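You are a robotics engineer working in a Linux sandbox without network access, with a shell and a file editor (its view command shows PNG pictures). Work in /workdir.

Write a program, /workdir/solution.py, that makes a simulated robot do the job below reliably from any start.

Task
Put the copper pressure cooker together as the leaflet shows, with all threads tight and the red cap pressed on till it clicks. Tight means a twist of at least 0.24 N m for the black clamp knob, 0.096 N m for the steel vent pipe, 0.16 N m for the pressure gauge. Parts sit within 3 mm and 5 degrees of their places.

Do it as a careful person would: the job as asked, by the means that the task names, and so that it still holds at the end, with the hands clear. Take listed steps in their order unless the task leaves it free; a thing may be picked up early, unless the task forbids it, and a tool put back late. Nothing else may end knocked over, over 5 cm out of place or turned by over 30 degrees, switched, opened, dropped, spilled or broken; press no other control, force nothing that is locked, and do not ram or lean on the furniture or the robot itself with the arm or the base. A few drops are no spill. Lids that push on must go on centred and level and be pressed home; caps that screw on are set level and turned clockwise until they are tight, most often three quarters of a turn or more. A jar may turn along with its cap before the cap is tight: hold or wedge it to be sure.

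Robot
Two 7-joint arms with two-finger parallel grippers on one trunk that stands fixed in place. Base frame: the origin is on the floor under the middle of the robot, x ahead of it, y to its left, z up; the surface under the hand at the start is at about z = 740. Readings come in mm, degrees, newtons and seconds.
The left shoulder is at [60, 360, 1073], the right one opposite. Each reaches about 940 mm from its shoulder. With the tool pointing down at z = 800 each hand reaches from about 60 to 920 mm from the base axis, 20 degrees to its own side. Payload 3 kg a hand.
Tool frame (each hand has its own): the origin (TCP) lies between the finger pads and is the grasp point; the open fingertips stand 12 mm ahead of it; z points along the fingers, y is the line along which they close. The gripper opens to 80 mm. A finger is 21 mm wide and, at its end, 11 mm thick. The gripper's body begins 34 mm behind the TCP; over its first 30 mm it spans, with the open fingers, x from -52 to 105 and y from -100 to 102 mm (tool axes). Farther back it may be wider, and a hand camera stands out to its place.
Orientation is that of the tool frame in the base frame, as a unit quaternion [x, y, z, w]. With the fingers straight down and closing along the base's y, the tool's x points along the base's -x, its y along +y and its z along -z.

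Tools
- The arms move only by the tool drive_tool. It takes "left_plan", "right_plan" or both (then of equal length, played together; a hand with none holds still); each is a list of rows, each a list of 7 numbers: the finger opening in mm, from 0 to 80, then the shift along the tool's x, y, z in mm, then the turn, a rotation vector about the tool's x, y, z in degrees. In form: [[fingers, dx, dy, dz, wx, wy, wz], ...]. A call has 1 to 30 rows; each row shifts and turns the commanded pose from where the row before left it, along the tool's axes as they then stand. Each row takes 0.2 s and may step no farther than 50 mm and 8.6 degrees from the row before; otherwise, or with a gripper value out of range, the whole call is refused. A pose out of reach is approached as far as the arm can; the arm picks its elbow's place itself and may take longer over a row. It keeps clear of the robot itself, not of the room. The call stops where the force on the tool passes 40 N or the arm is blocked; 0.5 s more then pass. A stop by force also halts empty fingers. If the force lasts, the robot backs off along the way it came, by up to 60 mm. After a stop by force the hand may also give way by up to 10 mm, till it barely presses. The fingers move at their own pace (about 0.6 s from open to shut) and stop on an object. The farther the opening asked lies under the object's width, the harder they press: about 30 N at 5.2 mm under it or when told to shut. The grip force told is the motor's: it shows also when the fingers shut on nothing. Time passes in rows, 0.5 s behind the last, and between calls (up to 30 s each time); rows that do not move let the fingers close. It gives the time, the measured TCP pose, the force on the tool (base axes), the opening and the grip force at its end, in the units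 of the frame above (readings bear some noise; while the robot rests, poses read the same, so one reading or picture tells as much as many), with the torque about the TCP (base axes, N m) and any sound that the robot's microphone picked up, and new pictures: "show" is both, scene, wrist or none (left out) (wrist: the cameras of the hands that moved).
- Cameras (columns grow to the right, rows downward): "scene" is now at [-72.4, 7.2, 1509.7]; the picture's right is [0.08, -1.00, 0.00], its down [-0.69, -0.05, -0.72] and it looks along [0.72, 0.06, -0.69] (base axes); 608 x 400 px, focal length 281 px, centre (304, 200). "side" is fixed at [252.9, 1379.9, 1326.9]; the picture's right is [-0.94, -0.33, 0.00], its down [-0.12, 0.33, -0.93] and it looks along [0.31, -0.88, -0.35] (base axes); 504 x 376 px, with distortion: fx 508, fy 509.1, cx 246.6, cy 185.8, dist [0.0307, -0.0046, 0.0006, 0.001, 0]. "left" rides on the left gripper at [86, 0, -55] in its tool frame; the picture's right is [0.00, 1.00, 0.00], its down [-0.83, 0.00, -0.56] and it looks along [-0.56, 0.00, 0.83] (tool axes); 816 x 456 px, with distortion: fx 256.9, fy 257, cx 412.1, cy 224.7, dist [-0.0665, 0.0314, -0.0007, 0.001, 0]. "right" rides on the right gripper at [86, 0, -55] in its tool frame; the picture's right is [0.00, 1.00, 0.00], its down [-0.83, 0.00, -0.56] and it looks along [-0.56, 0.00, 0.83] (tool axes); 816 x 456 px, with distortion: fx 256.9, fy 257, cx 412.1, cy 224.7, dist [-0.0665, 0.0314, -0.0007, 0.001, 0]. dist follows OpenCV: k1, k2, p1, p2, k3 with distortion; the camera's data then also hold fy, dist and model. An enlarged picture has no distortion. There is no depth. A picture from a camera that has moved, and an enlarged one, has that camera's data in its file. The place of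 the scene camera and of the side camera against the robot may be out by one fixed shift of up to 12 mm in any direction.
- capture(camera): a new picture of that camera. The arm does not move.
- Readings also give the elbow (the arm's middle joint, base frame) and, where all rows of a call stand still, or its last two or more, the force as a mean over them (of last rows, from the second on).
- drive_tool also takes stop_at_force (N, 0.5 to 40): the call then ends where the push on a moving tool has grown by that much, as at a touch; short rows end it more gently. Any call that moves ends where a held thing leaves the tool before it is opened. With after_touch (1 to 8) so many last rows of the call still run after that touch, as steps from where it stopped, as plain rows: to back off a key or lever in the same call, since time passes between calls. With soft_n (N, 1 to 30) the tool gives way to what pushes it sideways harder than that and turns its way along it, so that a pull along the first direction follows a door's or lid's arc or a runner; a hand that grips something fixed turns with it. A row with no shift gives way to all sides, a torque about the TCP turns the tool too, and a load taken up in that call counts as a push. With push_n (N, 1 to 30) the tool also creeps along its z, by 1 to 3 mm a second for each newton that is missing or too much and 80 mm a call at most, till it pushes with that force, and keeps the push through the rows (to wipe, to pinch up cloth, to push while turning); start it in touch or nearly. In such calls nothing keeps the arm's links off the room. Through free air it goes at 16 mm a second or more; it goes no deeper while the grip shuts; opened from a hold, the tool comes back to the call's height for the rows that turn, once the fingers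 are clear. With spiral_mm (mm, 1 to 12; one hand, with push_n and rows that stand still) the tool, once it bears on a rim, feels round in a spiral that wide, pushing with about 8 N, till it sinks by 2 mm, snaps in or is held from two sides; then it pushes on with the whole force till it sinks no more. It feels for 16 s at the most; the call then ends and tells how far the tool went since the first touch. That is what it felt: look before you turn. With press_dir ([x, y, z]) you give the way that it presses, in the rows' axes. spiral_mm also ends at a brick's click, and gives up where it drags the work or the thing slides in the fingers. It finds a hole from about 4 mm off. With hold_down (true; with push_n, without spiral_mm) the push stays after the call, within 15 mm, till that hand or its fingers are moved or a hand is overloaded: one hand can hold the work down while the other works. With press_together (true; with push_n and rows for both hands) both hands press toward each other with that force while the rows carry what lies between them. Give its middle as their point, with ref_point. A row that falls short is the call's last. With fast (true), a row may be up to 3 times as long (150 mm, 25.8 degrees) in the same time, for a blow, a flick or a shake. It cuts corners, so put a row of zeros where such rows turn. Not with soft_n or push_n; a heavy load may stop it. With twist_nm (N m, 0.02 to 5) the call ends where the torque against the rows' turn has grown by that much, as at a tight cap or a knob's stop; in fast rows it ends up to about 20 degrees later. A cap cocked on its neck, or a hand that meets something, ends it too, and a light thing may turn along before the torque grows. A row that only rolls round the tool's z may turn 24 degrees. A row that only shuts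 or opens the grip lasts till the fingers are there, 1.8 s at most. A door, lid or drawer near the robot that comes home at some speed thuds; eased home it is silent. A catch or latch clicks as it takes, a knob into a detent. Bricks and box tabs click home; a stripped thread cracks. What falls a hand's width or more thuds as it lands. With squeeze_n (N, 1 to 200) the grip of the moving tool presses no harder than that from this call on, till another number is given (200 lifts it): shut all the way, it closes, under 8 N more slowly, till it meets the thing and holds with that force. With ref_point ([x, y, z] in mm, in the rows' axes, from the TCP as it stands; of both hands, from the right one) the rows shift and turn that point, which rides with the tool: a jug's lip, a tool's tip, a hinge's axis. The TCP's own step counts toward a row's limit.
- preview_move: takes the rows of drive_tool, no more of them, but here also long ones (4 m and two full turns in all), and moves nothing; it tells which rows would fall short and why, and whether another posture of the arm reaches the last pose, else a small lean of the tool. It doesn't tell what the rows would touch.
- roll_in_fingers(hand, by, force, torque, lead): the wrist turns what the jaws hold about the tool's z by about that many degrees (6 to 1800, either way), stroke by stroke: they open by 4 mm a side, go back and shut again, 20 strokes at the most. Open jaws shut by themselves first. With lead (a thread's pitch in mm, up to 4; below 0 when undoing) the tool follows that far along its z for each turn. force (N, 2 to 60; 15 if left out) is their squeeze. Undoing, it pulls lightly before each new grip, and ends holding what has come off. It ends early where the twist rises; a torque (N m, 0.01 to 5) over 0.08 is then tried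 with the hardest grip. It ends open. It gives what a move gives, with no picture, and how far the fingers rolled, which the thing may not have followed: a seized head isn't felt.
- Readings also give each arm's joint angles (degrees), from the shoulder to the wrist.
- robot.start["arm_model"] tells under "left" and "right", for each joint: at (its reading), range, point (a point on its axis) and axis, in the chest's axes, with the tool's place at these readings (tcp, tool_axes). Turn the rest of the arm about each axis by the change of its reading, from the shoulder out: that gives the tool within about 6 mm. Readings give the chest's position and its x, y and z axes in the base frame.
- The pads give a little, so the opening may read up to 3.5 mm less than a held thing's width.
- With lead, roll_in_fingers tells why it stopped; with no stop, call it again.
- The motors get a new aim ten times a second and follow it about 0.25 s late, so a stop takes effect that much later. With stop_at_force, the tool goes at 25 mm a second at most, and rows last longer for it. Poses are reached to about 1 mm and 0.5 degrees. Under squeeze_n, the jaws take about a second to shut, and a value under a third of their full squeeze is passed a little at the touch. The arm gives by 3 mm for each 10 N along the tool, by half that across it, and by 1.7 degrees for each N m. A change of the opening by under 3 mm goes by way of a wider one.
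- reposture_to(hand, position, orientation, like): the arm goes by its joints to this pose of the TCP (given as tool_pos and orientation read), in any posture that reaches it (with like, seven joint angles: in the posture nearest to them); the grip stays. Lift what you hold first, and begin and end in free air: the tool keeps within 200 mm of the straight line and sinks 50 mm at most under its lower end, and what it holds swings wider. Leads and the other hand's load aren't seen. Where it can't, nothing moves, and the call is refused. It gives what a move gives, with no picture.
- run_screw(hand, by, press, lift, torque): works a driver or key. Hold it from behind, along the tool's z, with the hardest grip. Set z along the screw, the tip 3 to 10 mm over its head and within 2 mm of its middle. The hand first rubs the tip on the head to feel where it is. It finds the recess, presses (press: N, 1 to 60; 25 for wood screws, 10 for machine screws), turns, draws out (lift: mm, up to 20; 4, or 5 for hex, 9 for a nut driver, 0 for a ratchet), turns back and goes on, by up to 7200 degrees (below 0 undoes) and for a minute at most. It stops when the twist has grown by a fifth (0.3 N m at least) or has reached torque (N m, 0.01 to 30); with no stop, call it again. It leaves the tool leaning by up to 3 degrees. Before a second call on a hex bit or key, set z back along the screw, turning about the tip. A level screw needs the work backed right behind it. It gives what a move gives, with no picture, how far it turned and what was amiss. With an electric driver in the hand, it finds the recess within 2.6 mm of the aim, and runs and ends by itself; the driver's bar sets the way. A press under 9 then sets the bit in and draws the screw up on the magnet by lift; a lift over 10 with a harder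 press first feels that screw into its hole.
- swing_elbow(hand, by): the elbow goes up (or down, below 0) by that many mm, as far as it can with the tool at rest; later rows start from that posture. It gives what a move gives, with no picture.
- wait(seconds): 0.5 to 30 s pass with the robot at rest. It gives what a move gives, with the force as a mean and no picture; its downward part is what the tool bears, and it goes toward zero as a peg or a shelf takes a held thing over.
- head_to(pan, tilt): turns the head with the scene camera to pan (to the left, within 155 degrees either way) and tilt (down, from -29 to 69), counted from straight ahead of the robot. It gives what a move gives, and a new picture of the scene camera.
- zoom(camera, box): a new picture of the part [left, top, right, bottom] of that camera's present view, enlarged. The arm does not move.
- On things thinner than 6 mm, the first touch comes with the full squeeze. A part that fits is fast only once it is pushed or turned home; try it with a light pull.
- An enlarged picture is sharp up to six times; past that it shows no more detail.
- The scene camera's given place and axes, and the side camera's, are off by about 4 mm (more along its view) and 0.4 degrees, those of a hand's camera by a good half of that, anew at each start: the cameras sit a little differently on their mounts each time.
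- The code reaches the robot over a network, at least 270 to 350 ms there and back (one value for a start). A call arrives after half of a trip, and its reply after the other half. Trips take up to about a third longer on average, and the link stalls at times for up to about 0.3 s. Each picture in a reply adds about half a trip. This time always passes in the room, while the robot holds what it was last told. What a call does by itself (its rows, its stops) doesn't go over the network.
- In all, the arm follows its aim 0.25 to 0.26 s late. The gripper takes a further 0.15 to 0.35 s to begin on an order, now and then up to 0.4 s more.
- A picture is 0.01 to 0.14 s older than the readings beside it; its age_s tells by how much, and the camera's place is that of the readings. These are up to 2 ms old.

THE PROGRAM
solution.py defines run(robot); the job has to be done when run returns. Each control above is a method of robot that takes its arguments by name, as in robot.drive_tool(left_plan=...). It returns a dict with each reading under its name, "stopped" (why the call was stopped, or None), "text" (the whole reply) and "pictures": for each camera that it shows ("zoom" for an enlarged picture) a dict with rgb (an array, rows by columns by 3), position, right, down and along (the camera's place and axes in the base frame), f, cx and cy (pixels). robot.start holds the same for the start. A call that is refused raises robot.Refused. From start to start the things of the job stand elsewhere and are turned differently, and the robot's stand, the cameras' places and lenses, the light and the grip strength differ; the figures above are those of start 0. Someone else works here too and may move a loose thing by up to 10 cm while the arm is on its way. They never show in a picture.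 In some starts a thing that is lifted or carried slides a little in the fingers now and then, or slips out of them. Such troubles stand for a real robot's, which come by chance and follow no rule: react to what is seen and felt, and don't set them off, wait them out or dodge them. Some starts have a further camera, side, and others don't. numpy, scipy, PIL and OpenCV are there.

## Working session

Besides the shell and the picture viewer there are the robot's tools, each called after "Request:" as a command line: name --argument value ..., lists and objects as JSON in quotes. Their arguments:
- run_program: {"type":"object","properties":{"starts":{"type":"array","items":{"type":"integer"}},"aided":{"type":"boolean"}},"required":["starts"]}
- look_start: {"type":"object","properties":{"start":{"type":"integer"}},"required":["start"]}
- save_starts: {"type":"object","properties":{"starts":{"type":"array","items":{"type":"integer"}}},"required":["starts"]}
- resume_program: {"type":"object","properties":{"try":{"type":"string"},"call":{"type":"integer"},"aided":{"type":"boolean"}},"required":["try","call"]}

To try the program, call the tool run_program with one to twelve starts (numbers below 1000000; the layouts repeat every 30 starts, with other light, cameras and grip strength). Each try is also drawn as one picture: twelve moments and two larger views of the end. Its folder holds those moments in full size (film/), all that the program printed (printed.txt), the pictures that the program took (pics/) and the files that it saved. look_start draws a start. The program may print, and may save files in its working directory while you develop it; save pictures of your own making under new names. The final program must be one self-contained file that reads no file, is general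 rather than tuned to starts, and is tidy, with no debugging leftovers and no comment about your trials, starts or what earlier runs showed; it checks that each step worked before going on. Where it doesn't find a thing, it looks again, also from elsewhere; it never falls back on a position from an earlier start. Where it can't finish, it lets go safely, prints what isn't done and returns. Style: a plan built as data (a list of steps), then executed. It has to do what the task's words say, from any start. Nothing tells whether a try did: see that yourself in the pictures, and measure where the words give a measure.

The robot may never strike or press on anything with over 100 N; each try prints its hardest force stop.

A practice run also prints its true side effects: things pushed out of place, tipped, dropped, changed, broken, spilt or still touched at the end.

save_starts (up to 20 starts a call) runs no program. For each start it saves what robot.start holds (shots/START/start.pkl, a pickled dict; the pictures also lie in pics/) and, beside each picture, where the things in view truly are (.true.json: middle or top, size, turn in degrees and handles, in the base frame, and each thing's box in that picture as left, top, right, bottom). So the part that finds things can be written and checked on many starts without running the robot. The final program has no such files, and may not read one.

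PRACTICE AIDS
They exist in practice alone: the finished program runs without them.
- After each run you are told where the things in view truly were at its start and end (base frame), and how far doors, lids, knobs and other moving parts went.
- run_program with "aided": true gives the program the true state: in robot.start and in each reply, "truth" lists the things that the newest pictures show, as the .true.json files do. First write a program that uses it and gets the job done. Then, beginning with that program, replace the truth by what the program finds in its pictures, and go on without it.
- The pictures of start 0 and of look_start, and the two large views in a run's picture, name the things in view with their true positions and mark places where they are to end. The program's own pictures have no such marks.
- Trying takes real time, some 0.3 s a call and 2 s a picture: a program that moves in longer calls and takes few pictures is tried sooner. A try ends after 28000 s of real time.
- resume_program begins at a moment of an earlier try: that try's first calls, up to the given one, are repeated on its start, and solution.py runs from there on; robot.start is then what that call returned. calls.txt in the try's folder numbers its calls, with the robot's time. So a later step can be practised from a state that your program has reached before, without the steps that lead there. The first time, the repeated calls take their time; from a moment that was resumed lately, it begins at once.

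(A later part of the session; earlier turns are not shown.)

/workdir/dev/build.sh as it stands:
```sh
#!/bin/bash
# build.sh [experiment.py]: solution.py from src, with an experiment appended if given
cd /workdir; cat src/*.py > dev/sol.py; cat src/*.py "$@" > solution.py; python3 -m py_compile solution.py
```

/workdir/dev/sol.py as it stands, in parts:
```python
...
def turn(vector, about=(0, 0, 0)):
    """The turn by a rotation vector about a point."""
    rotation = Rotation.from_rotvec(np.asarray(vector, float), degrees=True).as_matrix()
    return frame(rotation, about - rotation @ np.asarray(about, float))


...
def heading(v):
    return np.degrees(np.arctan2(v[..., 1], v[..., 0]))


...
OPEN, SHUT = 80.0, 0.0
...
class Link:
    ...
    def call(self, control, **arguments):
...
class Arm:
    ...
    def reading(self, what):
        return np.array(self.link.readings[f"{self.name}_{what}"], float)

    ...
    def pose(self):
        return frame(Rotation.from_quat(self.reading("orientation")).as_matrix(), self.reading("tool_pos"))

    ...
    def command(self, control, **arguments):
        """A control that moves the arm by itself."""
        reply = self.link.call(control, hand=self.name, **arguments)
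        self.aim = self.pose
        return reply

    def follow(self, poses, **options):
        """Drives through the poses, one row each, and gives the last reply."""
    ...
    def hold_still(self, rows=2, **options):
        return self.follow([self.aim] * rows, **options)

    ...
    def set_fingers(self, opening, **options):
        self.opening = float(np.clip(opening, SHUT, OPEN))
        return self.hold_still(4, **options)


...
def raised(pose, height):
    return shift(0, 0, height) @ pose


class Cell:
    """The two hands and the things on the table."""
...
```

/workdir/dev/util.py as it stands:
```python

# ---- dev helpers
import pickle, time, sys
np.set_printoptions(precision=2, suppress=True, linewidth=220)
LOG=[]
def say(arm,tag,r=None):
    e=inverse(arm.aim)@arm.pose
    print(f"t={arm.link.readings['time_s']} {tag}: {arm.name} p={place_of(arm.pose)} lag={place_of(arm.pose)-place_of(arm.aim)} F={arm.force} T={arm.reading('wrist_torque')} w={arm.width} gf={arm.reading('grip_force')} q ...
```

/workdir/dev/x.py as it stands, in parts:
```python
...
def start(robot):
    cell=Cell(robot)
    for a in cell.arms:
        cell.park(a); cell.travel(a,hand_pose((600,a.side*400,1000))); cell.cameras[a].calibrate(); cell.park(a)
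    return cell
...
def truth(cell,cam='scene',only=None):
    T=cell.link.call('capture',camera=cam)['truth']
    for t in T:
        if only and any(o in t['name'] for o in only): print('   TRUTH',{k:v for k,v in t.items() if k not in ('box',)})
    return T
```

Request:
resume_program --try "012_start0" --call 152 --aided true

```text
start 0: the program ran to its end; ended at 367 s after 43 calls; force stops 0; side effects: cooker knob0 is still touched; picture: runs/013_start0/film.png
truly, at the start (base frame, mm): copper cooker pot middle [740.0, 146.0, 800.0], turned -90.0 degrees; cross trivet middle [851.0, 349.0, 748.0], turned -47.0 degrees; steel steamer insert middle [883.0, -63.0, 771.0], turned -103.0 degrees; blue sealing ring middle [752.0, 483.0, 745.0], turned -65.0 degrees; steel cooker lid middle [701.0, -266.0, 764.0], turned 127.0 degrees; brass valve weight middle [594.0, 119.0, 761.0], turned -87.0 degrees; black clamp knob middle [584.0, 366.0, 749.0], turned -5.0 degrees; black clamp knob middle [732.0, 499.0, 749.0], turned 54.0 degrees; steel vent pipe middle [597.0, 198.0, 764.0], turned -106.0 degrees; red safety cap middle [576.0, 255.0, 756.0], turned 15.0 degrees; pressure gauge middle [593.0, 21.0, 771.0], turned -90.0 degrees
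truly, at the end (base frame, mm): copper cooker pot middle [738.0, 145.0, 800.0], turned -90.0 degrees; cross trivet middle [738.0, 145.0, 753.0], turned -90.0 degrees; steel steamer insert middle [739.0, 147.0, 792.0], turned -60.0 degrees; blue sealing ring middle [739.0, 145.0, 835.0], turned -96.0 degrees; steel cooker lid middle [739.0, 145.0, 858.0], turned -90.0 degrees; brass valve weight middle [594.0, 119.0, 761.0], turned -87.0 degrees; black clamp knob middle [738.0, 255.0, 861.0], turned -81.0 degrees; black clamp knob middle [732.0, 499.0, 749.0], turned 54.0 degrees; steel vent pipe middle [597.0, 198.0, 764.0], turned -106.0 degrees; red safety cap middle [576.0, 255.0, 756.0], turned 15.0 degrees; pressure gauge middle [593.0, 21.0, 771.0], turned -90.0 degrees; leaflet middle [1104.0, 146.0, 873.0], turned -90.0 degrees
7] T=[0.02 0.04 0.  ] w=35.1 gf=30.8 q=[-14.  27.  12. 131. -14.  23. -55.] extra=[]
  held left knob  change [-0.15  0.01 -0.14] [-0.02  0.   -0.15] 0.84 w 35.1
pot [739.66 144.29 739.95] tilt [-0.16 -0.12] yaw -89.5 0.5430012345314026
  held left knob over change [ 0.33 -0.01 -0.36] [ 0.05 -0.04  0.01] 0.8 w 35.1
stud [738.47 254.62 859.65]
t=355.7 hover: left p=[738.5 254.6 883.3] lag=[-0.04 -0.04 -0.01] F=[ 0.2 -0.4 -0.9] T=[-0.05  0.02  0.01] w=35.1 gf=30.3 q=[ 8. 36.  1. 94. -1. 49. 69.]
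  part-stud [0.24 0.25 4.04]
t=358.4 touch: left p=[738.5 254.7 878.7] lag=[0. 0. 0.] F=[ 0.1 -0.6  0.1] T=[-0.04  0.01  0.02] w=35.1 gf=30.3 q=[ 8. 37.  1. 94. -1. 49. 69.] extra=["stopped in row 9 (left hand): the force on the tool changed by as much as was asked; the commanded pose now lies on the row's line, as far along as the tool got"]
  part-stud [ 0.24  0.35 -0.56]
t=360.4 turn 0: left p=[738.2 254.7 875.6] lag=[0. 0. 0.] F=[-0.1  0.1 -0.9] T=[-0.02  0.   -0.01] w=35.1 gf=30.0 q=[ 2. 37.  8. 94. -6. 49. 32.] extra=[]
  part-stud [ 0.06  0.03 -3.66]
t=361.7 turn 1: left p=[738.1 254.7 872.5] lag=[0. 0. 0.] F=[-1.7  0.5  3.9] T=[-0.01  0.04 -0.03] w=35.1 gf=30.0 q=[ -4.  38.  15.  94. -12.  49.  -5.] extra=[]
  part-stud [-0.01 -0.14 -6.76]
t=363.1 turn 2: left p=[738.4 255.  872.4] lag=[0. 0. 0.] F=[-2.   1.4  4.3] T=[-0.03  0.06 -0.02] w=35.1 gf=29.6 q=[-10.  40.  22.  94. -18.  50. -42.] extra=[]
  part-stud [ 0.07  0.02 -6.86]
t=364.4 turn 3: left p=[738.7 255.1 872.3] lag=[0. 0. 0.] F=[-0.6  2.2  4.1] T=[-0.01  0.05 -0.03] w=35.1 gf=29.9 q=[-15.  42.  29.  93. -24.  51. -78.] extra=[]
  part-stud [ 0.09  0.13 -6.96]
t=365.8 turn 4: left p=[738.9 254.9 872.1] lag=[0. 0. 0.] F=[2.8 0.4 2.4] T=[-0.01  0.15  0.02] w=35.1 gf=29.4 q=[ -20.   44.   35.   93.  -30.   53. -115.] extra=[]
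  part-stud [ 0.14  0.06 -7.16]
   TRUTH {'name': 'copper cooker pot', 'centre': [738.0, 145.0, 800.0], 'size': [252.0, 181.0, 120.0], 'yaw': -90.0, 'tilt': 0, 'foot_top_z': [740.0, 860.0]}
   TRUTH {'name': 'steel cooker lid', 'centre': [739.0, 145.0, 858.0], 'size': [250.0, 180.0, 49.0], 'yaw': -90.0, 'tilt': 0, 'foot_top_z': [834.0, 883.0], 'handles': [[739.0, 145.0, 875.0]]}
   TRUTH {'name': 'black clamp knob', 'centre': [738.0, 255.0, 861.0], 'size': [36.0, 36.0, 19.0], 'yaw': -81.0, 'tilt': 0, 'foot_top_z': [852.0, 871.0]}
   TRUTH {'name': 'black clamp knob', 'centre': [732.0, 499.0, 749.0], 'size': [36.0, 36.0, 19.0], 'yaw': 54.0, 'tilt': 0, 'foot_top_z': [740.0, 759.0]}
```

```bash
cd /workdir && head -12 runs/013_start0/printed.txt | cut -c1-260; tail -3 runs/013_start0/calls.txt; cat > dev/e10.py <<'EOF'
def quick(robot,start=0):
    s0=pickle.load(open(f'/workdir/shots/{start}/start.pkl','rb'))
    for k,v in s0.items():
        if k not in robot.start or (k=='pictures'): robot.start[k]=v
    return Cell(robot)
def run(robot):
    cell=quick(robot); a=cell.arms[0]
    a.opening=44; a.hold_still(4)
    a.follow([a.aim@turn(-Z*20*n) for n in range(1,5)]); say(a,'back')
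    for k in range(8):
        r=a.command('roll_in_fingers',by=360,force=20,torque=0.3,lead=1.25); say(a,'roll',r)
        truth(cell,'left',['knob','pot'])
        if 'no stop' not in r['text'] and k>6: break
        if r['stopped']: break
EOF
dev/build.sh dev/util.py dev/x.py dev/e10.py; python3 dev/mont.py 2>&1 | head -3; cat dev/mont.py
```

```text
start keys ['stopped', 'text', 'time_s', "left joints allow a turn about the tool's z of", 'chest position', 'chest axes', 'head pan, tilt', 'truth', 'pictures', 'arm_model']
left mount [ 87.18   1.72 -57.03]
right mount [ 88.19   1.44 -55.63]
left knob [584. 366. 740.] tilt [0. 0.] yaw -5.0
right knob [732. 499. 740.] tilt [0. 0.] yaw 54.0
left knob option 0.765320570437142 left [-0.   0.  19.7] tilt [  0. 180.] yaw 180.0 (np.int64(5), np.int64(1), np.float64(0.0))
  fit left knob high [583.74 365.64 740.25] tilt [0.11 0.08] yaw -65.0 0.75
  fit left knob low [583.78 365.68 740.19] tilt [0.12 0.1 ] yaw -65.0 0.78
t=332.9 down: left p=[583.6 366.1 760.4] lag=[-0.24 -0.02 -0.07] F=[0.  0.1 0.2] T=[-0.02  0.01  0.01] w=40.1 gf=0.1 q=[-12.  31.  10. 130. -16.  20. -54.] extra=[]
t=335.0 shut: left p=[583.6 366.  760.3] lag=[-0.16 -0.08 -0.11] F=[-0.7  0.2 -0.8] T=[-0.02  0.    0.  ] w=35.1 gf=30.0 q=[-12.  31.  10. 130. -16.  20. -54.] extra=[]
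t=338.6 lifted: left p=[582.1 368.3 789.3] lag=[-0.74  0.97 -0.52] F=[ 0.1 -0.2 -0.7] T=[0.02 0.04 0.  ] w=35.1 gf=30.8 q=[-14.  27.  12. 131. -14.  23. -55.] extra=[]
  held left knob  change [-0.15  0.01 -0.14] [-0.02  0.   -0.15] 0.84 w 35.1
193 365.8 s drive_tool
194 366.1 s zoom
195 366.7 s capture
Traceback (most recent call last):
  File "/workdir/dev/mont.py", line 3, in <module>
    out, cols, sc = sys.argv[1], int(sys.argv[2]), float(sys.argv[3])
import sys, cv2, numpy as np
# usage: mont.py out cols scale files...
out, cols, sc = sys.argv[1], int(sys.argv[2]), float(sys.argv[3])
ims=[]
for f in sys.argv[4:]:
    im=cv2.imread(f); im=cv2.resize(im,None,fx=sc,fy=sc,interpolation=cv2.INTER_AREA if sc<1 else cv2.INTER_CUBIC)
    cv2.putText(im,'/'.join(f.split('/')[-3:]).replace('/pics','')[-34:],(3,14),0,0.45,(0,255,255),1); ims.append(im)
H=max(i.shape[0] for i in ims); W=max(i.shape[1] for i in ims)
rows=(len(ims)+cols-1)//cols
g=np.zeros((rows*H,cols*W,3),np.uint8)
for k,im in enumerate(ims): g[(k//cols)*H:(k//cols)*H+im.shape[0],(k%cols)*W:(k%cols)*W+im.shape[1]]=im
cv2.imwrite(out,g)
```

Request:
resume_program --try "013_start0" --call 195 --aided true

```text
start 0: the program ran to its end; ended at 574 s after 16 calls; force stops 0; side effects: none; picture: runs/014_start0/film.png
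truly, at the start (base frame, mm): copper cooker pot middle [740.0, 146.0, 800.0], turned -90.0 degrees; cross trivet middle [851.0, 349.0, 748.0], turned -47.0 degrees; steel steamer insert middle [883.0, -63.0, 771.0], turned -103.0 degrees; blue sealing ring middle [752.0, 483.0, 745.0], turned -65.0 degrees; steel cooker lid middle [701.0, -266.0, 764.0], turned 127.0 degrees; brass valve weight middle [594.0, 119.0, 761.0], turned -87.0 degrees; black clamp knob middle [584.0, 366.0, 749.0], turned -5.0 degrees; black clamp knob middle [732.0, 499.0, 749.0], turned 54.0 degrees; steel vent pipe middle [597.0, 198.0, 764.0], turned -106.0 degrees; red safety cap middle [576.0, 255.0, 756.0], turned 15.0 degrees; pressure gauge middle [593.0, 21.0, 771.0], turned -90.0 degrees
truly, at the end (base frame, mm): copper cooker pot middle [738.0, 145.0, 800.0], turned -90.0 degrees; steel steamer insert middle [738.0, 147.0, 792.0], turned -60.0 degrees; blue sealing ring middle [739.0, 146.0, 836.0], turned -96.0 degrees; steel cooker lid middle [738.0, 147.0, 863.0], turned -90.0 degrees; brass valve weight middle [594.0, 119.0, 761.0], turned -87.0 degrees; black clamp knob middle [738.0, 255.0, 853.0], turned -167.0 degrees; black clamp knob middle [732.0, 499.0, 749.0], turned 54.0 degrees; steel vent pipe middle [597.0, 198.0, 764.0], turned -106.0 degrees; red safety cap middle [576.0, 255.0, 756.0], turned 15.0 degrees; pressure gauge middle [593.0, 21.0, 771.0], turned -90.0 degrees; leaflet middle [1104.0, 146.0, 873.0], turned -90.0 degrees
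e': 'copper cooker pot', 'centre': [738.0, 145.0, 800.0], 'size': [252.0, 181.0, 120.0], 'yaw': -90.0, 'tilt': 0, 'foot_top_z': [740.0, 860.0]}
   TRUTH {'name': 'black clamp knob', 'centre': [738.0, 255.0, 856.0], 'size': [36.0, 36.0, 19.0], 'yaw': -76.0, 'tilt': 0, 'foot_top_z': [847.0, 866.0]}
   TRUTH {'name': 'black clamp knob', 'centre': [732.0, 499.0, 749.0], 'size': [36.0, 36.0, 19.0], 'yaw': 54.0, 'tilt': 0, 'foot_top_z': [740.0, 759.0]}
t=524.0 roll: left p=[737.1 255.7 863.2] lag=[0. 0. 0.] F=[ 0.1 -0.5 -0.4] T=[0.   0.05 0.  ] w=52.3 gf=0.1 q=[ -2.  38.  12.  96.  -8.  46. -48.] extra=['fingers rolled: 360.0', 'strokes: 4']
   TRUTH {'name': 'copper cooker pot', 'centre': [738.0, 145.0, 800.0], 'size': [252.0, 181.0, 120.0], 'yaw': -90.0, 'tilt': 0, 'foot_top_z': [740.0, 860.0]}
   TRUTH {'name': 'black clamp knob', 'centre': [737.0, 255.0, 855.0], 'size': [36.0, 36.0, 19.0], 'yaw': -76.0, 'tilt': 0, 'foot_top_z': [846.0, 865.0]}
   TRUTH {'name': 'black clamp knob', 'centre': [732.0, 499.0, 749.0], 'size': [36.0, 36.0, 19.0], 'yaw': 54.0, 'tilt': 0, 'foot_top_z': [740.0, 759.0]}
t=554.9 roll: left p=[737.3 256.4 862.6] lag=[0. 0. 0.] F=[0.3 0.4 0.1] T=[ 0.01  0.02 -0.02] w=53.3 gf=0.1 q=[ -2.  38.  12.  96.  -9.  45. -48.] extra=['fingers rolled: 360.0', 'strokes: 4']
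   TRUTH {'name': 'copper cooker pot', 'centre': [738.0, 145.0, 800.0], 'size': [252.0, 181.0, 120.0], 'yaw': -90.0, 'tilt': 0, 'foot_top_z': [740.0, 860.0]}
   TRUTH {'name': 'black clamp knob', 'centre': [738.0, 255.0, 854.0], 'size': [36.0, 36.0, 19.0], 'yaw': -77.0, 'tilt': 0, 'foot_top_z': [844.0, 863.0]}
   TRUTH {'name': 'black clamp knob', 'centre': [732.0, 499.0, 749.0], 'size': [36.0, 36.0, 19.0], 'yaw': 54.0, 'tilt': 0, 'foot_top_z': [740.0, 759.0]}
t=572.9 roll: left p=[738.  255.2 862.9] lag=[0. 0. 0.] F=[-0.6  0.3 -0.4] T=[ 0.03 -0.06 -0.03] w=52.4 gf=0.1 q=[ -11.   40.   23.   95.  -19.   48. -103.] extra=['fingers rolled: 103.0', 'strokes: 3', 'stopped: the twist at the wrist rose to the torque asked for']
   TRUTH {'name': 'copper cooker pot', 'centre': [738.0, 145.0, 800.0], 'size': [252.0, 181.0, 120.0], 'yaw': -90.0, 'tilt': 0, 'foot_top_z': [740.0, 860.0]}
   TRUTH {'name': 'black clamp knob', 'centre': [738.0, 255.0, 853.0], 'size': [36.0, 36.0, 19.0], 'yaw': -167.0, 'tilt': 0, 'foot_top_z': [844.0, 863.0]}
   TRUTH {'name': 'black clamp knob', 'centre': [732.0, 499.0, 749.0], 'size': [36.0, 36.0, 19.0], 'yaw': 54.0, 'tilt': 0, 'foot_top_z': [740.0, 759.0]}
```

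```bash
cd /workdir && grep -v TRUTH runs/014_start0/printed.txt | cut -c1-220; grep knob runs/014_start0/printed.txt | grep -v 499 | cut -c1-200; ls runs/014_start0/pics runs/014_start0/film; cat runs/014_start0/calls.txt | tail -17
```

```text
t=370.8 back: left p=[737.8 254.1 869.2] lag=[-1.33 -0.93 -1.67] F=[0.2 0.2 0.3] T=[-0.02  0.02  0.04] w=43.9 gf=0.1 q=[ -9.  40.  20.  94. -17.  49. -41.]
t=400.9 roll: left p=[738.2 255.  868. ] lag=[0. 0. 0.] F=[-1.1 -0.1  0.3] T=[-0.04 -0.02  0.  ] w=53.6 gf=0.1 q=[ -5.  39.  16.  94. -13.  48. -44.] extra=['fingers rolled: 360.0', 'strokes: 4']
t=431.5 roll: left p=[738.1 255.1 866.9] lag=[0. 0. 0.] F=[ 0.   0.1 -0.4] T=[-0.01  0.05 -0.04] w=53.5 gf=0.0 q=[ -3.  39.  14.  95. -11.  48. -46.] extra=['fingers rolled: 360.0', 'strokes: 4']
t=462.4 roll: left p=[737.6 255.6 865.8] lag=[0. 0. 0.] F=[-1.3 -0.1  0.4] T=[0.   0.02 0.  ] w=53.5 gf=0.1 q=[ -2.  38.  13.  95.  -9.  47. -47.] extra=['fingers rolled: 360.0', 'strokes: 4']
t=493.4 roll: left p=[737.4 255.6 864.1] lag=[0. 0. 0.] F=[-0.9 -0.6  0.2] T=[0.   0.04 0.  ] w=52.3 gf=0.1 q=[ -2.  38.  12.  96.  -9.  46. -47.] extra=['fingers rolled: 360.0', 'strokes: 4']
t=524.0 roll: left p=[737.1 255.7 863.2] lag=[0. 0. 0.] F=[ 0.1 -0.5 -0.4] T=[0.   0.05 0.  ] w=52.3 gf=0.1 q=[ -2.  38.  12.  96.  -8.  46. -48.] extra=['fingers rolled: 360.0', 'strokes: 4']
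t=554.9 roll: left p=[737.3 256.4 862.6] lag=[0. 0. 0.] F=[0.3 0.4 0.1] T=[ 0.01  0.02 -0.02] w=53.3 gf=0.1 q=[ -2.  38.  12.  96.  -9.  45. -48.] extra=['fingers rolled: 360.0', 'strokes: 4']
t=572.9 roll: left p=[738.  255.2 862.9] lag=[0. 0. 0.] F=[-0.6  0.3 -0.4] T=[ 0.03 -0.06 -0.03] w=52.4 gf=0.1 q=[ -11.   40.   23.   95.  -19.   48. -103.] extra=['fingers rolled: 103.0', 'strokes: 3', 'stopped: the twi
   TRUTH {'name': 'black clamp knob', 'centre': [738.0, 255.0, 860.0], 'size': [36.0, 36.0, 19.0], 'yaw': -80.0, 'tilt': 0, 'foot_top_z': [850.0, 869.0]}
   TRUTH {'name': 'black clamp knob', 'centre': [738.0, 255.0, 859.0], 'size': [36.0, 36.0, 19.0], 'yaw': -78.0, 'tilt': 0, 'foot_top_z': [849.0, 868.0]}
   TRUTH {'name': 'black clamp knob', 'centre': [738.0, 255.0, 858.0], 'size': [36.0, 36.0, 19.0], 'yaw': -76.0, 'tilt': 0, 'foot_top_z': [848.0, 867.0]}
   TRUTH {'name': 'black clamp knob', 'centre': [738.0, 255.0, 856.0], 'size': [36.0, 36.0, 19.0], 'yaw': -76.0, 'tilt': 0, 'foot_top_z': [847.0, 866.0]}
   TRUTH {'name': 'black clamp knob', 'centre': [737.0, 255.0, 855.0], 'size': [36.0, 36.0, 19.0], 'yaw': -76.0, 'tilt': 0, 'foot_top_z': [846.0, 865.0]}
   TRUTH {'name': 'black clamp knob', 'centre': [738.0, 255.0, 854.0], 'size': [36.0, 36.0, 19.0], 'yaw': -77.0, 'tilt': 0, 'foot_top_z': [844.0, 863.0]}
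   TRUTH {'name': 'black clamp knob', 'centre': [738.0, 255.0, 853.0], 'size': [36.0, 36.0, 19.0], 'yaw': -167.0, 'tilt': 0, 'foot_top_z': [844.0, 863.0]}
runs/014_start0/film:
00_301s.png
01_317s.png
02_334s.png
03_352s.png
04_371s.png
05_401s.png
06_432s.png
07_463s.png
08_494s.png
09_524s.png
10_555s.png
11_574s.png

runs/014_start0/pics:
232_left.json
232_left.png
238_left.json
238_left.png
241_left.json
241_left.png
244_left.json
244_left.png
247_left.json
247_left.png
250_left.json
250_left.png
253_left.json
253_left.png
255_left.json
255_left.png
195 366.4 s capture
196 369.2 s drive_tool
197 370.8 s drive_tool
198 400.9 s roll_in_fingers
199 401.2 s capture
200 431.5 s roll_in_fingers
201 431.8 s capture
202 462.4 s roll_in_fingers
203 462.7 s capture
204 493.4 s roll_in_fingers
205 493.8 s capture
206 524.0 s roll_in_fingers
207 524.4 s capture
208 554.9 s roll_in_fingers
209 555.3 s capture
210 572.9 s roll_in_fingers
211 573.2 s capture
```

View /workdir/runs/014_start0/film.png

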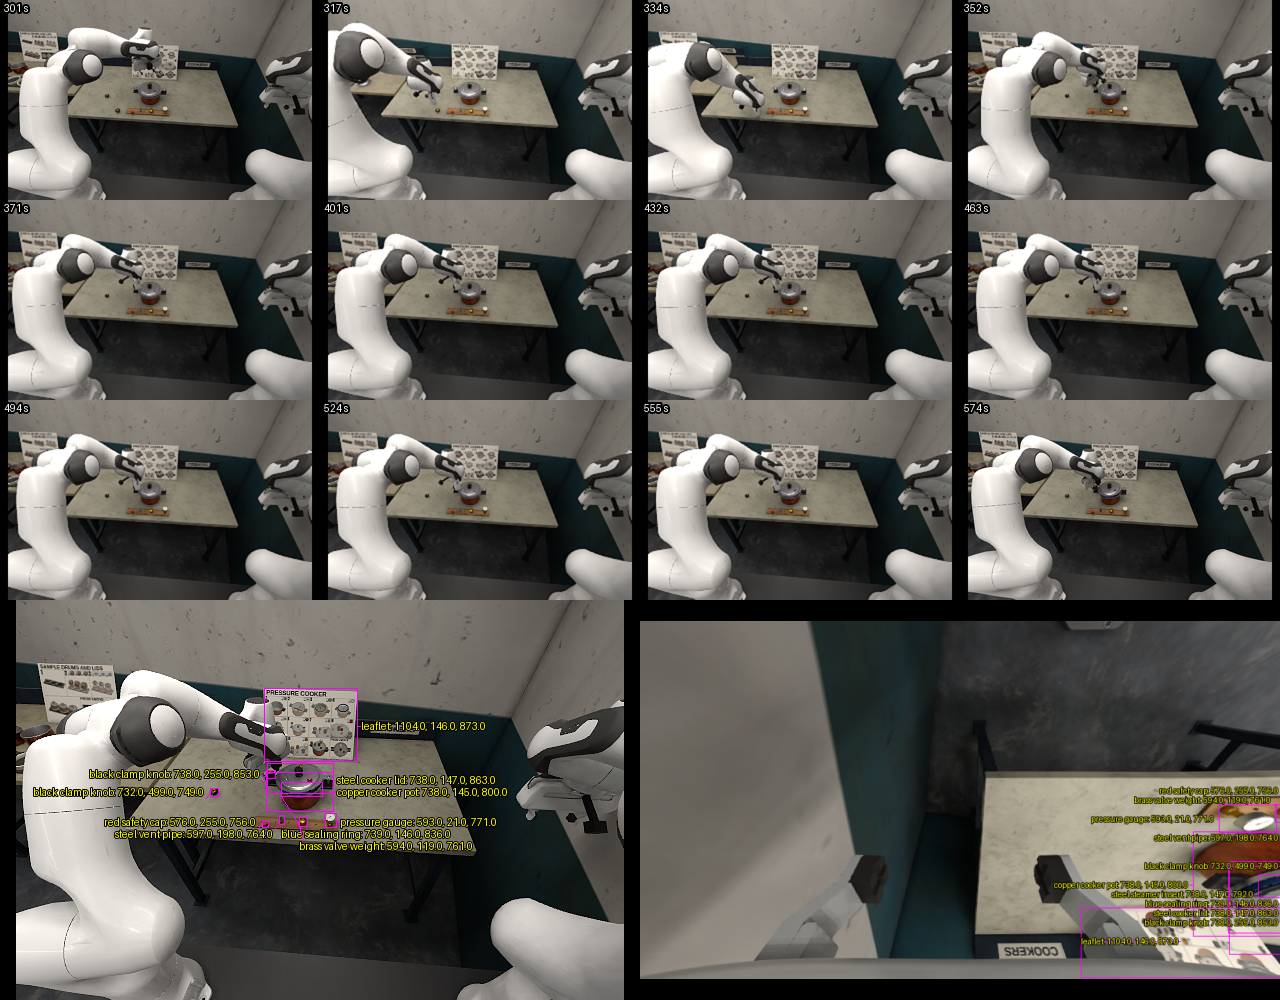

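```bash
cd /workdir && cat >> dev/x.py <<'EOF'
def quick(robot,start=0):
    s0=pickle.load(open(f'/workdir/shots/{start}/start.pkl','rb'))
    for k,v in s0.items():
        if k not in robot.start or (k=='pictures'): robot.start[k]=v
    return Cell(robot)
def tr(cell,*only):
    return ' | '.join(f"{t['name'].split()[-1]} {t['centre']} y{t['yaw']} t{t['tilt']} z{t['foot_top_z']}" for t in cell.link.readings['truth'] if any(o in t['name'] for o in only)).replace('.0','')
def extra(r): return [l for l in r['text'].splitlines() if not l.startswith(('left_','right_','time_s','chest','head','left joints allow','right joints allow'))]
EOF
cat > dev/e10.py <<'EOF'
def run(robot):
    cell=quick(robot); a=cell.arms[0]; cell.link.call('capture',camera='left')
    a.opening=44; a.hold_still(4)
    for s in range(4):
        a.follow([a.aim@turn(-Z*20*n) for n in range(1,7 if s==0 else 10)]+[a.aim@turn(-Z*(120 if s==0 else 180))]); a.set_fingers(SHUT); say(a,'gripped')
        done=False
        for k in range(12):
            r=a.follow([a.aim@turn(Z*5*n) for n in (1,2,3,3,3,3)])
            print(s,k,'T',a.reading('wrist_torque'),'F',a.force,a.width,heading(a.pose[:3,0]).round(1),tr(cell,'lid','knob','pot').split('| knob [732')[0],extra(r))
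            if abs(a.reading('wrist_torque')[2])>1.0 or extra(r): done=True; break
        a.set_fingers(44); a.aim=raised(a.aim,-.6)
        if done: break
EOF
dev/build.sh dev/util.py dev/x.py dev/e10.py
```

```text
(no output)
```

Request:
resume_program --try "014_start0" --call 207 --aided true

```text
start 0: the program ran to its end; ended at 619 s after 46 calls; force stops 0; side effects: none; picture: runs/015_start0/film.png
truly, at the start (base frame, mm): copper cooker pot middle [740.0, 146.0, 800.0], turned -90.0 degrees; cross trivet middle [851.0, 349.0, 748.0], turned -47.0 degrees; steel steamer insert middle [883.0, -63.0, 771.0], turned -103.0 degrees; blue sealing ring middle [752.0, 483.0, 745.0], turned -65.0 degrees; steel cooker lid middle [701.0, -266.0, 764.0], turned 127.0 degrees; brass valve weight middle [594.0, 119.0, 761.0], turned -87.0 degrees; black clamp knob middle [584.0, 366.0, 749.0], turned -5.0 degrees; black clamp knob middle [732.0, 499.0, 749.0], turned 54.0 degrees; steel vent pipe middle [597.0, 198.0, 764.0], turned -106.0 degrees; red safety cap middle [576.0, 255.0, 756.0], turned 15.0 degrees; pressure gauge middle [593.0, 21.0, 771.0], turned -90.0 degrees
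truly, at the end (base frame, mm): copper cooker pot middle [701.0, 122.0, 800.0], turned -104.0 degrees; blue sealing ring middle [702.0, 122.0, 836.0], turned -110.0 degrees; steel cooker lid middle [702.0, 123.0, 862.0], turned -104.0 degrees; brass valve weight middle [594.0, 119.0, 761.0], turned -87.0 degrees; black clamp knob middle [728.0, 229.0, 854.0], turned -140.0 degrees; black clamp knob middle [732.0, 499.0, 749.0], turned 54.0 degrees; steel vent pipe middle [597.0, 198.0, 764.0], turned -106.0 degrees; red safety cap middle [576.0, 255.0, 756.0], turned 15.0 degrees; pressure gauge middle [593.0, 21.0, 771.0], turned -90.0 degrees; leaflet middle [1104.0, 146.0, 873.0], turned -90.0 degrees
4, 863]  []
1 11 T [ 0.21  0.02 -0.06] F [ 1.7 -0.5  0.5] 33.8 58.0 pot [738, 145, 800] y-90 t0 z[740, 860] | lid [738, 145, 862] y-89 t2 z[832, 891] | knob [737, 255, 854] y-77 t0 z[844, 863]  []
t=594.6 gripped: left p=[737.2 255.2 862.3] lag=[-0.1   0.03 -0.09] F=[-0.3  0.9 -0.1] T=[-0.03  0.03  0.04] w=34.0 gf=30.6 q=[16. 39. -9. 93. 10. 50. 61.]
2 0 T [ 0.22  0.31 -0.01] F [-2.3  0.4  0.2] 34.0 -136.8 pot [738, 145, 800] y-90 t0 z[740, 860] | lid [738, 146, 862] y-89 t2 z[832, 892] | knob [737, 255, 854] y-92 t0 z[844, 863]  []
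2 1 T [0.24 0.22 0.  ] F [0.1 1.7 2.8] 34.0 -151.9 pot [738, 145, 800] y-90 t0 z[740, 860] | lid [738, 146, 862] y-89 t2 z[832, 892] | knob [737, 255, 854] y-107 t0 z[844, 863]  []
2 2 T [0.21 0.03 0.  ] F [ 2.4  0.5 -0.2] 34.0 -166.9 pot [738, 145, 800] y-90 t0 z[740, 860] | lid [738, 146, 862] y-89 t3 z[832, 893] | knob [737, 255, 854] y-122 t0 z[844, 863]  []
2 3 T [ 0.26 -0.01  0.11] F [ 2.7 -1.4  0.5] 34.0 178.4 pot [724, 145, 800] y-97 t0 z[740, 860] | lid [725, 145, 863] y-97 t3 z[832, 893] | knob [738, 254, 854] y-135 t0 z[844, 863]  []
2 4 T [ 0.08 -0.02  0.31] F [-0.9  0.3  0. ] 34.4 163.5 pot [722, 145, 800] y-100 t0 z[740, 860] | lid [722, 146, 863] y-99 t3 z[832, 893] | knob [740, 254, 854] y-138 t0 z[844, 863]  []
2 5 T [ 0.21 -0.04  0.23] F [ 2.1 -0.6 -1.5] 34.0 148.7 pot [722, 145, 800] y-100 t0 z[740, 860] | lid [722, 146, 863] y-99 t3 z[832, 893] | knob [740, 254, 854] y-138 t0 z[844, 863]  []
2 6 T [0.1  0.04 0.43] F [ 3.4  1.8 -0.8] 34.9 133.9 pot [720, 144, 800] y-102 t0 z[740, 860] | lid [721, 145, 863] y-102 t3 z[832, 893] | knob [743, 252, 854] y-140 t0 z[844, 863]  []
2 7 T [ 0.08 -0.04  0.26] F [3.8 4.3 0.8] 34.0 118.7 pot [718, 142, 800] y-103 t0 z[740, 860] | lid [719, 143, 863] y-102 t3 z[832, 893] | knob [742, 249, 854] y-141 t0 z[844, 863]  []
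2 8 T [ 0.14 -0.18  0.39] F [ 3.9 -1.  -0.1] 34.0 103.7 pot [711, 138, 800] y-106 t0 z[740, 860] | lid [712, 139, 863] y-106 t3 z[832, 893] | knob [741, 244, 854] y-144 t0 z[844, 863]  []
2 9 T [ 0.08 -0.06  0.29] F [ 2.3  0.8 -0.1] 32.5 88.7 pot [707, 134, 800] y-106 t0 z[740, 860] | lid [708, 135, 863] y-105 t3 z[832, 893] | knob [737, 240, 854] y-144 t0 z[844, 863]  []
2 10 T [-0.02 -0.05  0.02] F [-0.2 -0.1  0. ] 0.1 72.9 pot [701, 122, 800] y-104 t0 z[740, 860] | lid [702, 123, 862] y-104 t3 z[832, 893] | knob [728, 229, 854] y-140 t0 z[844, 863]  ['stopped in row 6 (left hand): the held thing left the tool; the commanded pose is now the measured one']
```

```bash
cd /workdir; cut -c1-250 runs/015_start0/printed.txt
```

```text
t=530.9 gripped: left p=[736.5 254.7 863.4] lag=[-0.27  0.02  0.22] F=[-0.8  0.5  0.3] T=[ 0.02  0.   -0.03] w=33.8 gf=29.7 q=[ 17.  39. -10.  94.  10.  50.  60.]
0 0 T [0.21 0.08 0.05] F [ 0.1 -1.3 -0.8] 34.3 -137.0 pot [738, 145, 800] y-90 t0 z[740, 860] | lid [738, 145, 858] y-89 t0 z[834, 883] | knob [737, 255, 855] y-92 t0 z[845, 864]  []
0 1 T [ 0.23  0.26 -0.04] F [ 0.8  2.9 -0.4] 34.3 -151.9 pot [738, 145, 800] y-90 t0 z[740, 860] | lid [738, 145, 858] y-89 t0 z[834, 883] | knob [737, 255, 855] y-107 t0 z[845, 864]  []
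0 2 T [ 0.42  0.08 -0.01] F [-3.2  2.9  0.6] 34.3 -167.0 pot [738, 145, 800] y-90 t0 z[740, 860] | lid [738, 145, 858] y-89 t0 z[834, 883] | knob [737, 255, 855] y-122 t0 z[845, 864]  []
0 3 T [ 0.33  0.07 -0.02] F [-2.7  3.6 -0.1] 34.4 178.2 pot [738, 145, 800] y-90 t0 z[740, 860] | lid [738, 145, 858] y-90 t0 z[834, 883] | knob [738, 255, 855] y-137 t0 z[845, 864]  []
0 4 T [0.25 0.   0.03] F [1.4 2.4 0.3] 34.4 163.1 pot [738, 145, 800] y-90 t0 z[740, 860] | lid [738, 145, 858] y-90 t0 z[834, 883] | knob [738, 255, 855] y-152 t0 z[845, 864]  []
0 5 T [ 0.2  -0.01 -0.03] F [-0.8  2.4  0. ] 34.4 147.9 pot [738, 145, 800] y-90 t0 z[740, 860] | lid [738, 145, 858] y-90 t0 z[834, 883] | knob [738, 255, 855] y-167 t0 z[845, 864]  []
0 6 T [ 0.28 -0.07  0.03] F [-0.7  5.6 -0.3] 34.4 133.0 pot [738, 145, 800] y-90 t0 z[740, 860] | lid [738, 145, 858] y-90 t0 z[834, 883] | knob [738, 255, 855] y178 t0 z[845, 864]  []
0 7 T [ 0.14 -0.05 -0.03] F [0.4 0.3 0.2] 34.4 117.9 pot [738, 145, 800] y-90 t0 z[740, 860] | lid [738, 145, 858] y-90 t0 z[834, 883] | knob [738, 255, 855] y163 t0 z[845, 864]  []
0 8 T [0.17 0.   0.01] F [-0.6 -1.3  2.5] 34.4 103.2 pot [738, 145, 800] y-90 t0 z[740, 860] | lid [738, 145, 858] y-90 t0 z[834, 883] | knob [737, 255, 855] y148 t0 z[845, 864]  []
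0 9 T [-0.01  0.05  0.04] F [-0.1  0.   2.4] 34.4 88.1 pot [738, 145, 800] y-90 t0 z[740, 860] | lid [738, 145, 858] y-90 t0 z[834, 883] | knob [737, 255, 854] y133 t0 z[845, 864]  []
0 10 T [0.2  0.   0.01] F [-0.3  2.6  0.4] 34.4 73.3 pot [738, 145, 800] y-90 t0 z[740, 860] | lid [738, 145, 859] y-90 t0 z[834, 883] | knob [737, 255, 854] y118 t0 z[845, 864]  []
0 11 T [0.22 0.28 0.01] F [0.7 2.8 1.1] 34.4 58.0 pot [738, 145, 800] y-90 t0 z[740, 860] | lid [738, 145, 859] y-89 t0 z[834, 883] | knob [737, 255, 854] y103 t0 z[845, 864]  []
t=562.7 gripped: left p=[737.7 254.3 863.8] lag=[-0.01 -0.15  0.63] F=[-0.8  2.1  0.6] T=[ 0.    0.01 -0.04] w=33.8 gf=30.0 q=[ 17.  39. -10.  93.  10.  50.  61.]
1 0 T [ 0.27  0.3  -0.06] F [ 1.6  0.4 -0.1] 33.8 -137.0 pot [738, 145, 800] y-90 t0 z[740, 860] | lid [738, 145, 859] y-90 t0 z[834, 884] | knob [738, 255, 854] y88 t0 z[845, 864]  []
1 1 T [0.23 0.08 0.06] F [-1.  -0.3 -0.3] 33.8 -152.1 pot [738, 145, 800] y-90 t0 z[740, 860] | lid [738, 145, 859] y-89 t0 z[834, 884] | knob [738, 255, 854] y73 t0 z[845, 864]  []
1 2 T [ 0.23  0.08 -0.02] F [-0.1 -0.3  2.3] 33.8 -166.9 pot [738, 145, 800] y-90 t0 z[740, 860] | lid [738, 145, 859] y-89 t1 z[834, 885] | knob [737, 255, 854] y58 t0 z[845, 864]  []
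1 3 T [ 0.33  0.01 -0.02] F [-0.7  3.   0.1] 33.8 178.2 pot [738, 145, 800] y-90 t0 z[740, 860] | lid [738, 145, 859] y-89 t1 z[833, 886] | knob [737, 255, 854] y43 t0 z[845, 864]  []
1 4 T [ 0.48 -0.08  0.03] F [-2.8  0.5  0.1] 33.8 163.2 pot [738, 145, 800] y-90 t0 z[740, 860] | lid [738, 145, 860] y-89 t1 z[833, 886] | knob [737, 255, 854] y28 t0 z[845, 864]  []
1 5 T [ 0.33 -0.26 -0.06] F [-1.2 -0.5  0.3] 33.8 147.9 pot [738, 145, 800] y-90 t0 z[740, 860] | lid [738, 145, 860] y-89 t1 z[833, 887] | knob [737, 255, 854] y13 t0 z[845, 864]  []
1 6 T [ 0.27 -0.24  0.03] F [2.  2.3 0.3] 33.8 133.2 pot [738, 145, 800] y-90 t0 z[740, 860] | lid [738, 145, 860] y-89 t1 z[833, 888] | knob [737, 255, 854] y-2 t0 z[845, 864]  []
1 7 T [ 0.33 -0.28  0.01] F [-1.6  2.1  2.7] 33.8 118.0 pot [738, 145, 800] y-90 t0 z[740, 860] | lid [738, 145, 860] y-89 t1 z[833, 888] | knob [737, 255, 854] y-17 t0 z[844, 863]  []
1 8 T [ 0.24 -0.26  0.05] F [-2.   3.2  2.6] 33.8 103.1 pot [738, 145, 800] y-90 t0 z[740, 860] | lid [738, 145, 861] y-89 t2 z[833, 889] | knob [737, 255, 854] y-32 t0 z[844, 863]  []
1 9 T [ 0.2  -0.04  0.03] F [0.8 3.8 0.8] 33.8 87.9 pot [738, 145, 800] y-90 t0 z[740, 860] | lid [738, 145, 861] y-89 t2 z[833, 890] | knob [737, 255, 854] y-47 t0 z[844, 863]  []
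1 10 T [ 0.17 -0.05  0.06] F [2.  2.3 0.2] 33.8 73.3 pot [738, 145, 800] y-90 t0 z[740, 860] | lid [738, 145, 861] y-89 t2 z[832, 890] | knob [737, 255, 854] y-62 t0 z[844, 863]  []
1 11 T [ 0.21  0.02 -0.06] F [ 1.7 -0.5  0.5] 33.8 58.0 pot [738, 145, 800] y-90 t0 z[740, 860] | lid [738, 145, 862] y-89 t2 z[832, 891] | knob [737, 255, 854] y-77 t0 z[844, 863]  []
t=594.6 gripped: left p=[737.2 255.2 862.3] lag=[-0.1   0.03 -0.09] F=[-0.3  0.9 -0.1] T=[-0.03  0.03  0.04] w=34.0 gf=30.6 q=[16. 39. -9. 93. 10. 50. 61.]
2 0 T [ 0.22  0.31 -0.01] F [-2.3  0.4  0.2] 34.0 -136.8 pot [738, 145, 800] y-90 t0 z[740, 860] | lid [738, 146, 862] y-89 t2 z[832, 892] | knob [737, 255, 854] y-92 t0 z[844, 863]  []
2 1 T [0.24 0.22 0.  ] F [0.1 1.7 2.8] 34.0 -151.9 pot [738, 145, 800] y-90 t0 z[740, 860] | lid [738, 146, 862] y-89 t2 z[832, 892] | knob [737, 255, 854] y-107 t0 z[844, 863]  []
2 2 T [0.21 0.03 0.  ] F [ 2.4  0.5 -0.2] 34.0 -166.9 pot [738, 145, 800] y-90 t0 z[740, 860] | lid [738, 146, 862] y-89 t3 z[832, 893] | knob [737, 255, 854] y-122 t0 z[844, 863]  []
2 3 T [ 0.26 -0.01  0.11] F [ 2.7 -1.4  0.5] 34.0 178.4 pot [724, 145, 800] y-97 t0 z[740, 860] | lid [725, 145, 863] y-97 t3 z[832, 893] | knob [738, 254, 854] y-135 t0 z[844, 863]  []
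2 4 T [ 0.08 -0.02  0.31] F [-0.9  0.3  0. ] 34.4 163.5 pot [722, 145, 800] y-100 t0 z[740, 860] | lid [722, 146, 863] y-99 t3 z[832, 893] | knob [740, 254, 854] y-138 t0 z[844, 863]  []
2 5 T [ 0.21 -0.04  0.23] F [ 2.1 -0.6 -1.5] 34.0 148.7 pot [722, 145, 800] y-100 t0 z[740, 860] | lid [722, 146, 863] y-99 t3 z[832, 893] | knob [740, 254, 854] y-138 t0 z[844, 863]  []
2 6 T [0.1  0.04 0.43] F [ 3.4  1.8 -0.8] 34.9 133.9 pot [720, 144, 800] y-102 t0 z[740, 860] | lid [721, 145, 863] y-102 t3 z[832, 893] | knob [743, 252, 854] y-140 t0 z[844, 863]  []
2 7 T [ 0.08 -0.04  0.26] F [3.8 4.3 0.8] 34.0 118.7 pot [718, 142, 800] y-103 t0 z[740, 860] | lid [719, 143, 863] y-102 t3 z[832, 893] | knob [742, 249, 854] y-141 t0 z[844, 863]  []
2 8 T [ 0.14 -0.18  0.39] F [ 3.9 -1.  -0.1] 34.0 103.7 pot [711, 138, 800] y-106 t0 z[740, 860] | lid [712, 139, 863] y-106 t3 z[832, 893] | knob [741, 244, 854] y-144 t0 z[844, 863]  []
2 9 T [ 0.08 -0.06  0.29] F [ 2.3  0.8 -0.1] 32.5 88.7 pot [707, 134, 800] y-106 t0 z[740, 860] | lid [708, 135, 863] y-105 t3 z[832, 893] | knob [737, 240, 854] y-144 t0 z[844, 863]  []
2 10 T [-0.02 -0.05  0.02] F [-0.2 -0.1  0. ] 0.1 72.9 pot [701, 122, 800] y-104 t0 z[740, 860] | lid [702, 123, 862] y-104 t3 z[832, 893] | knob [728, 229, 854] y-140 t0 z[844, 863]  ['stopped in row 6 (left hand): the held thing left the tool; the 
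```

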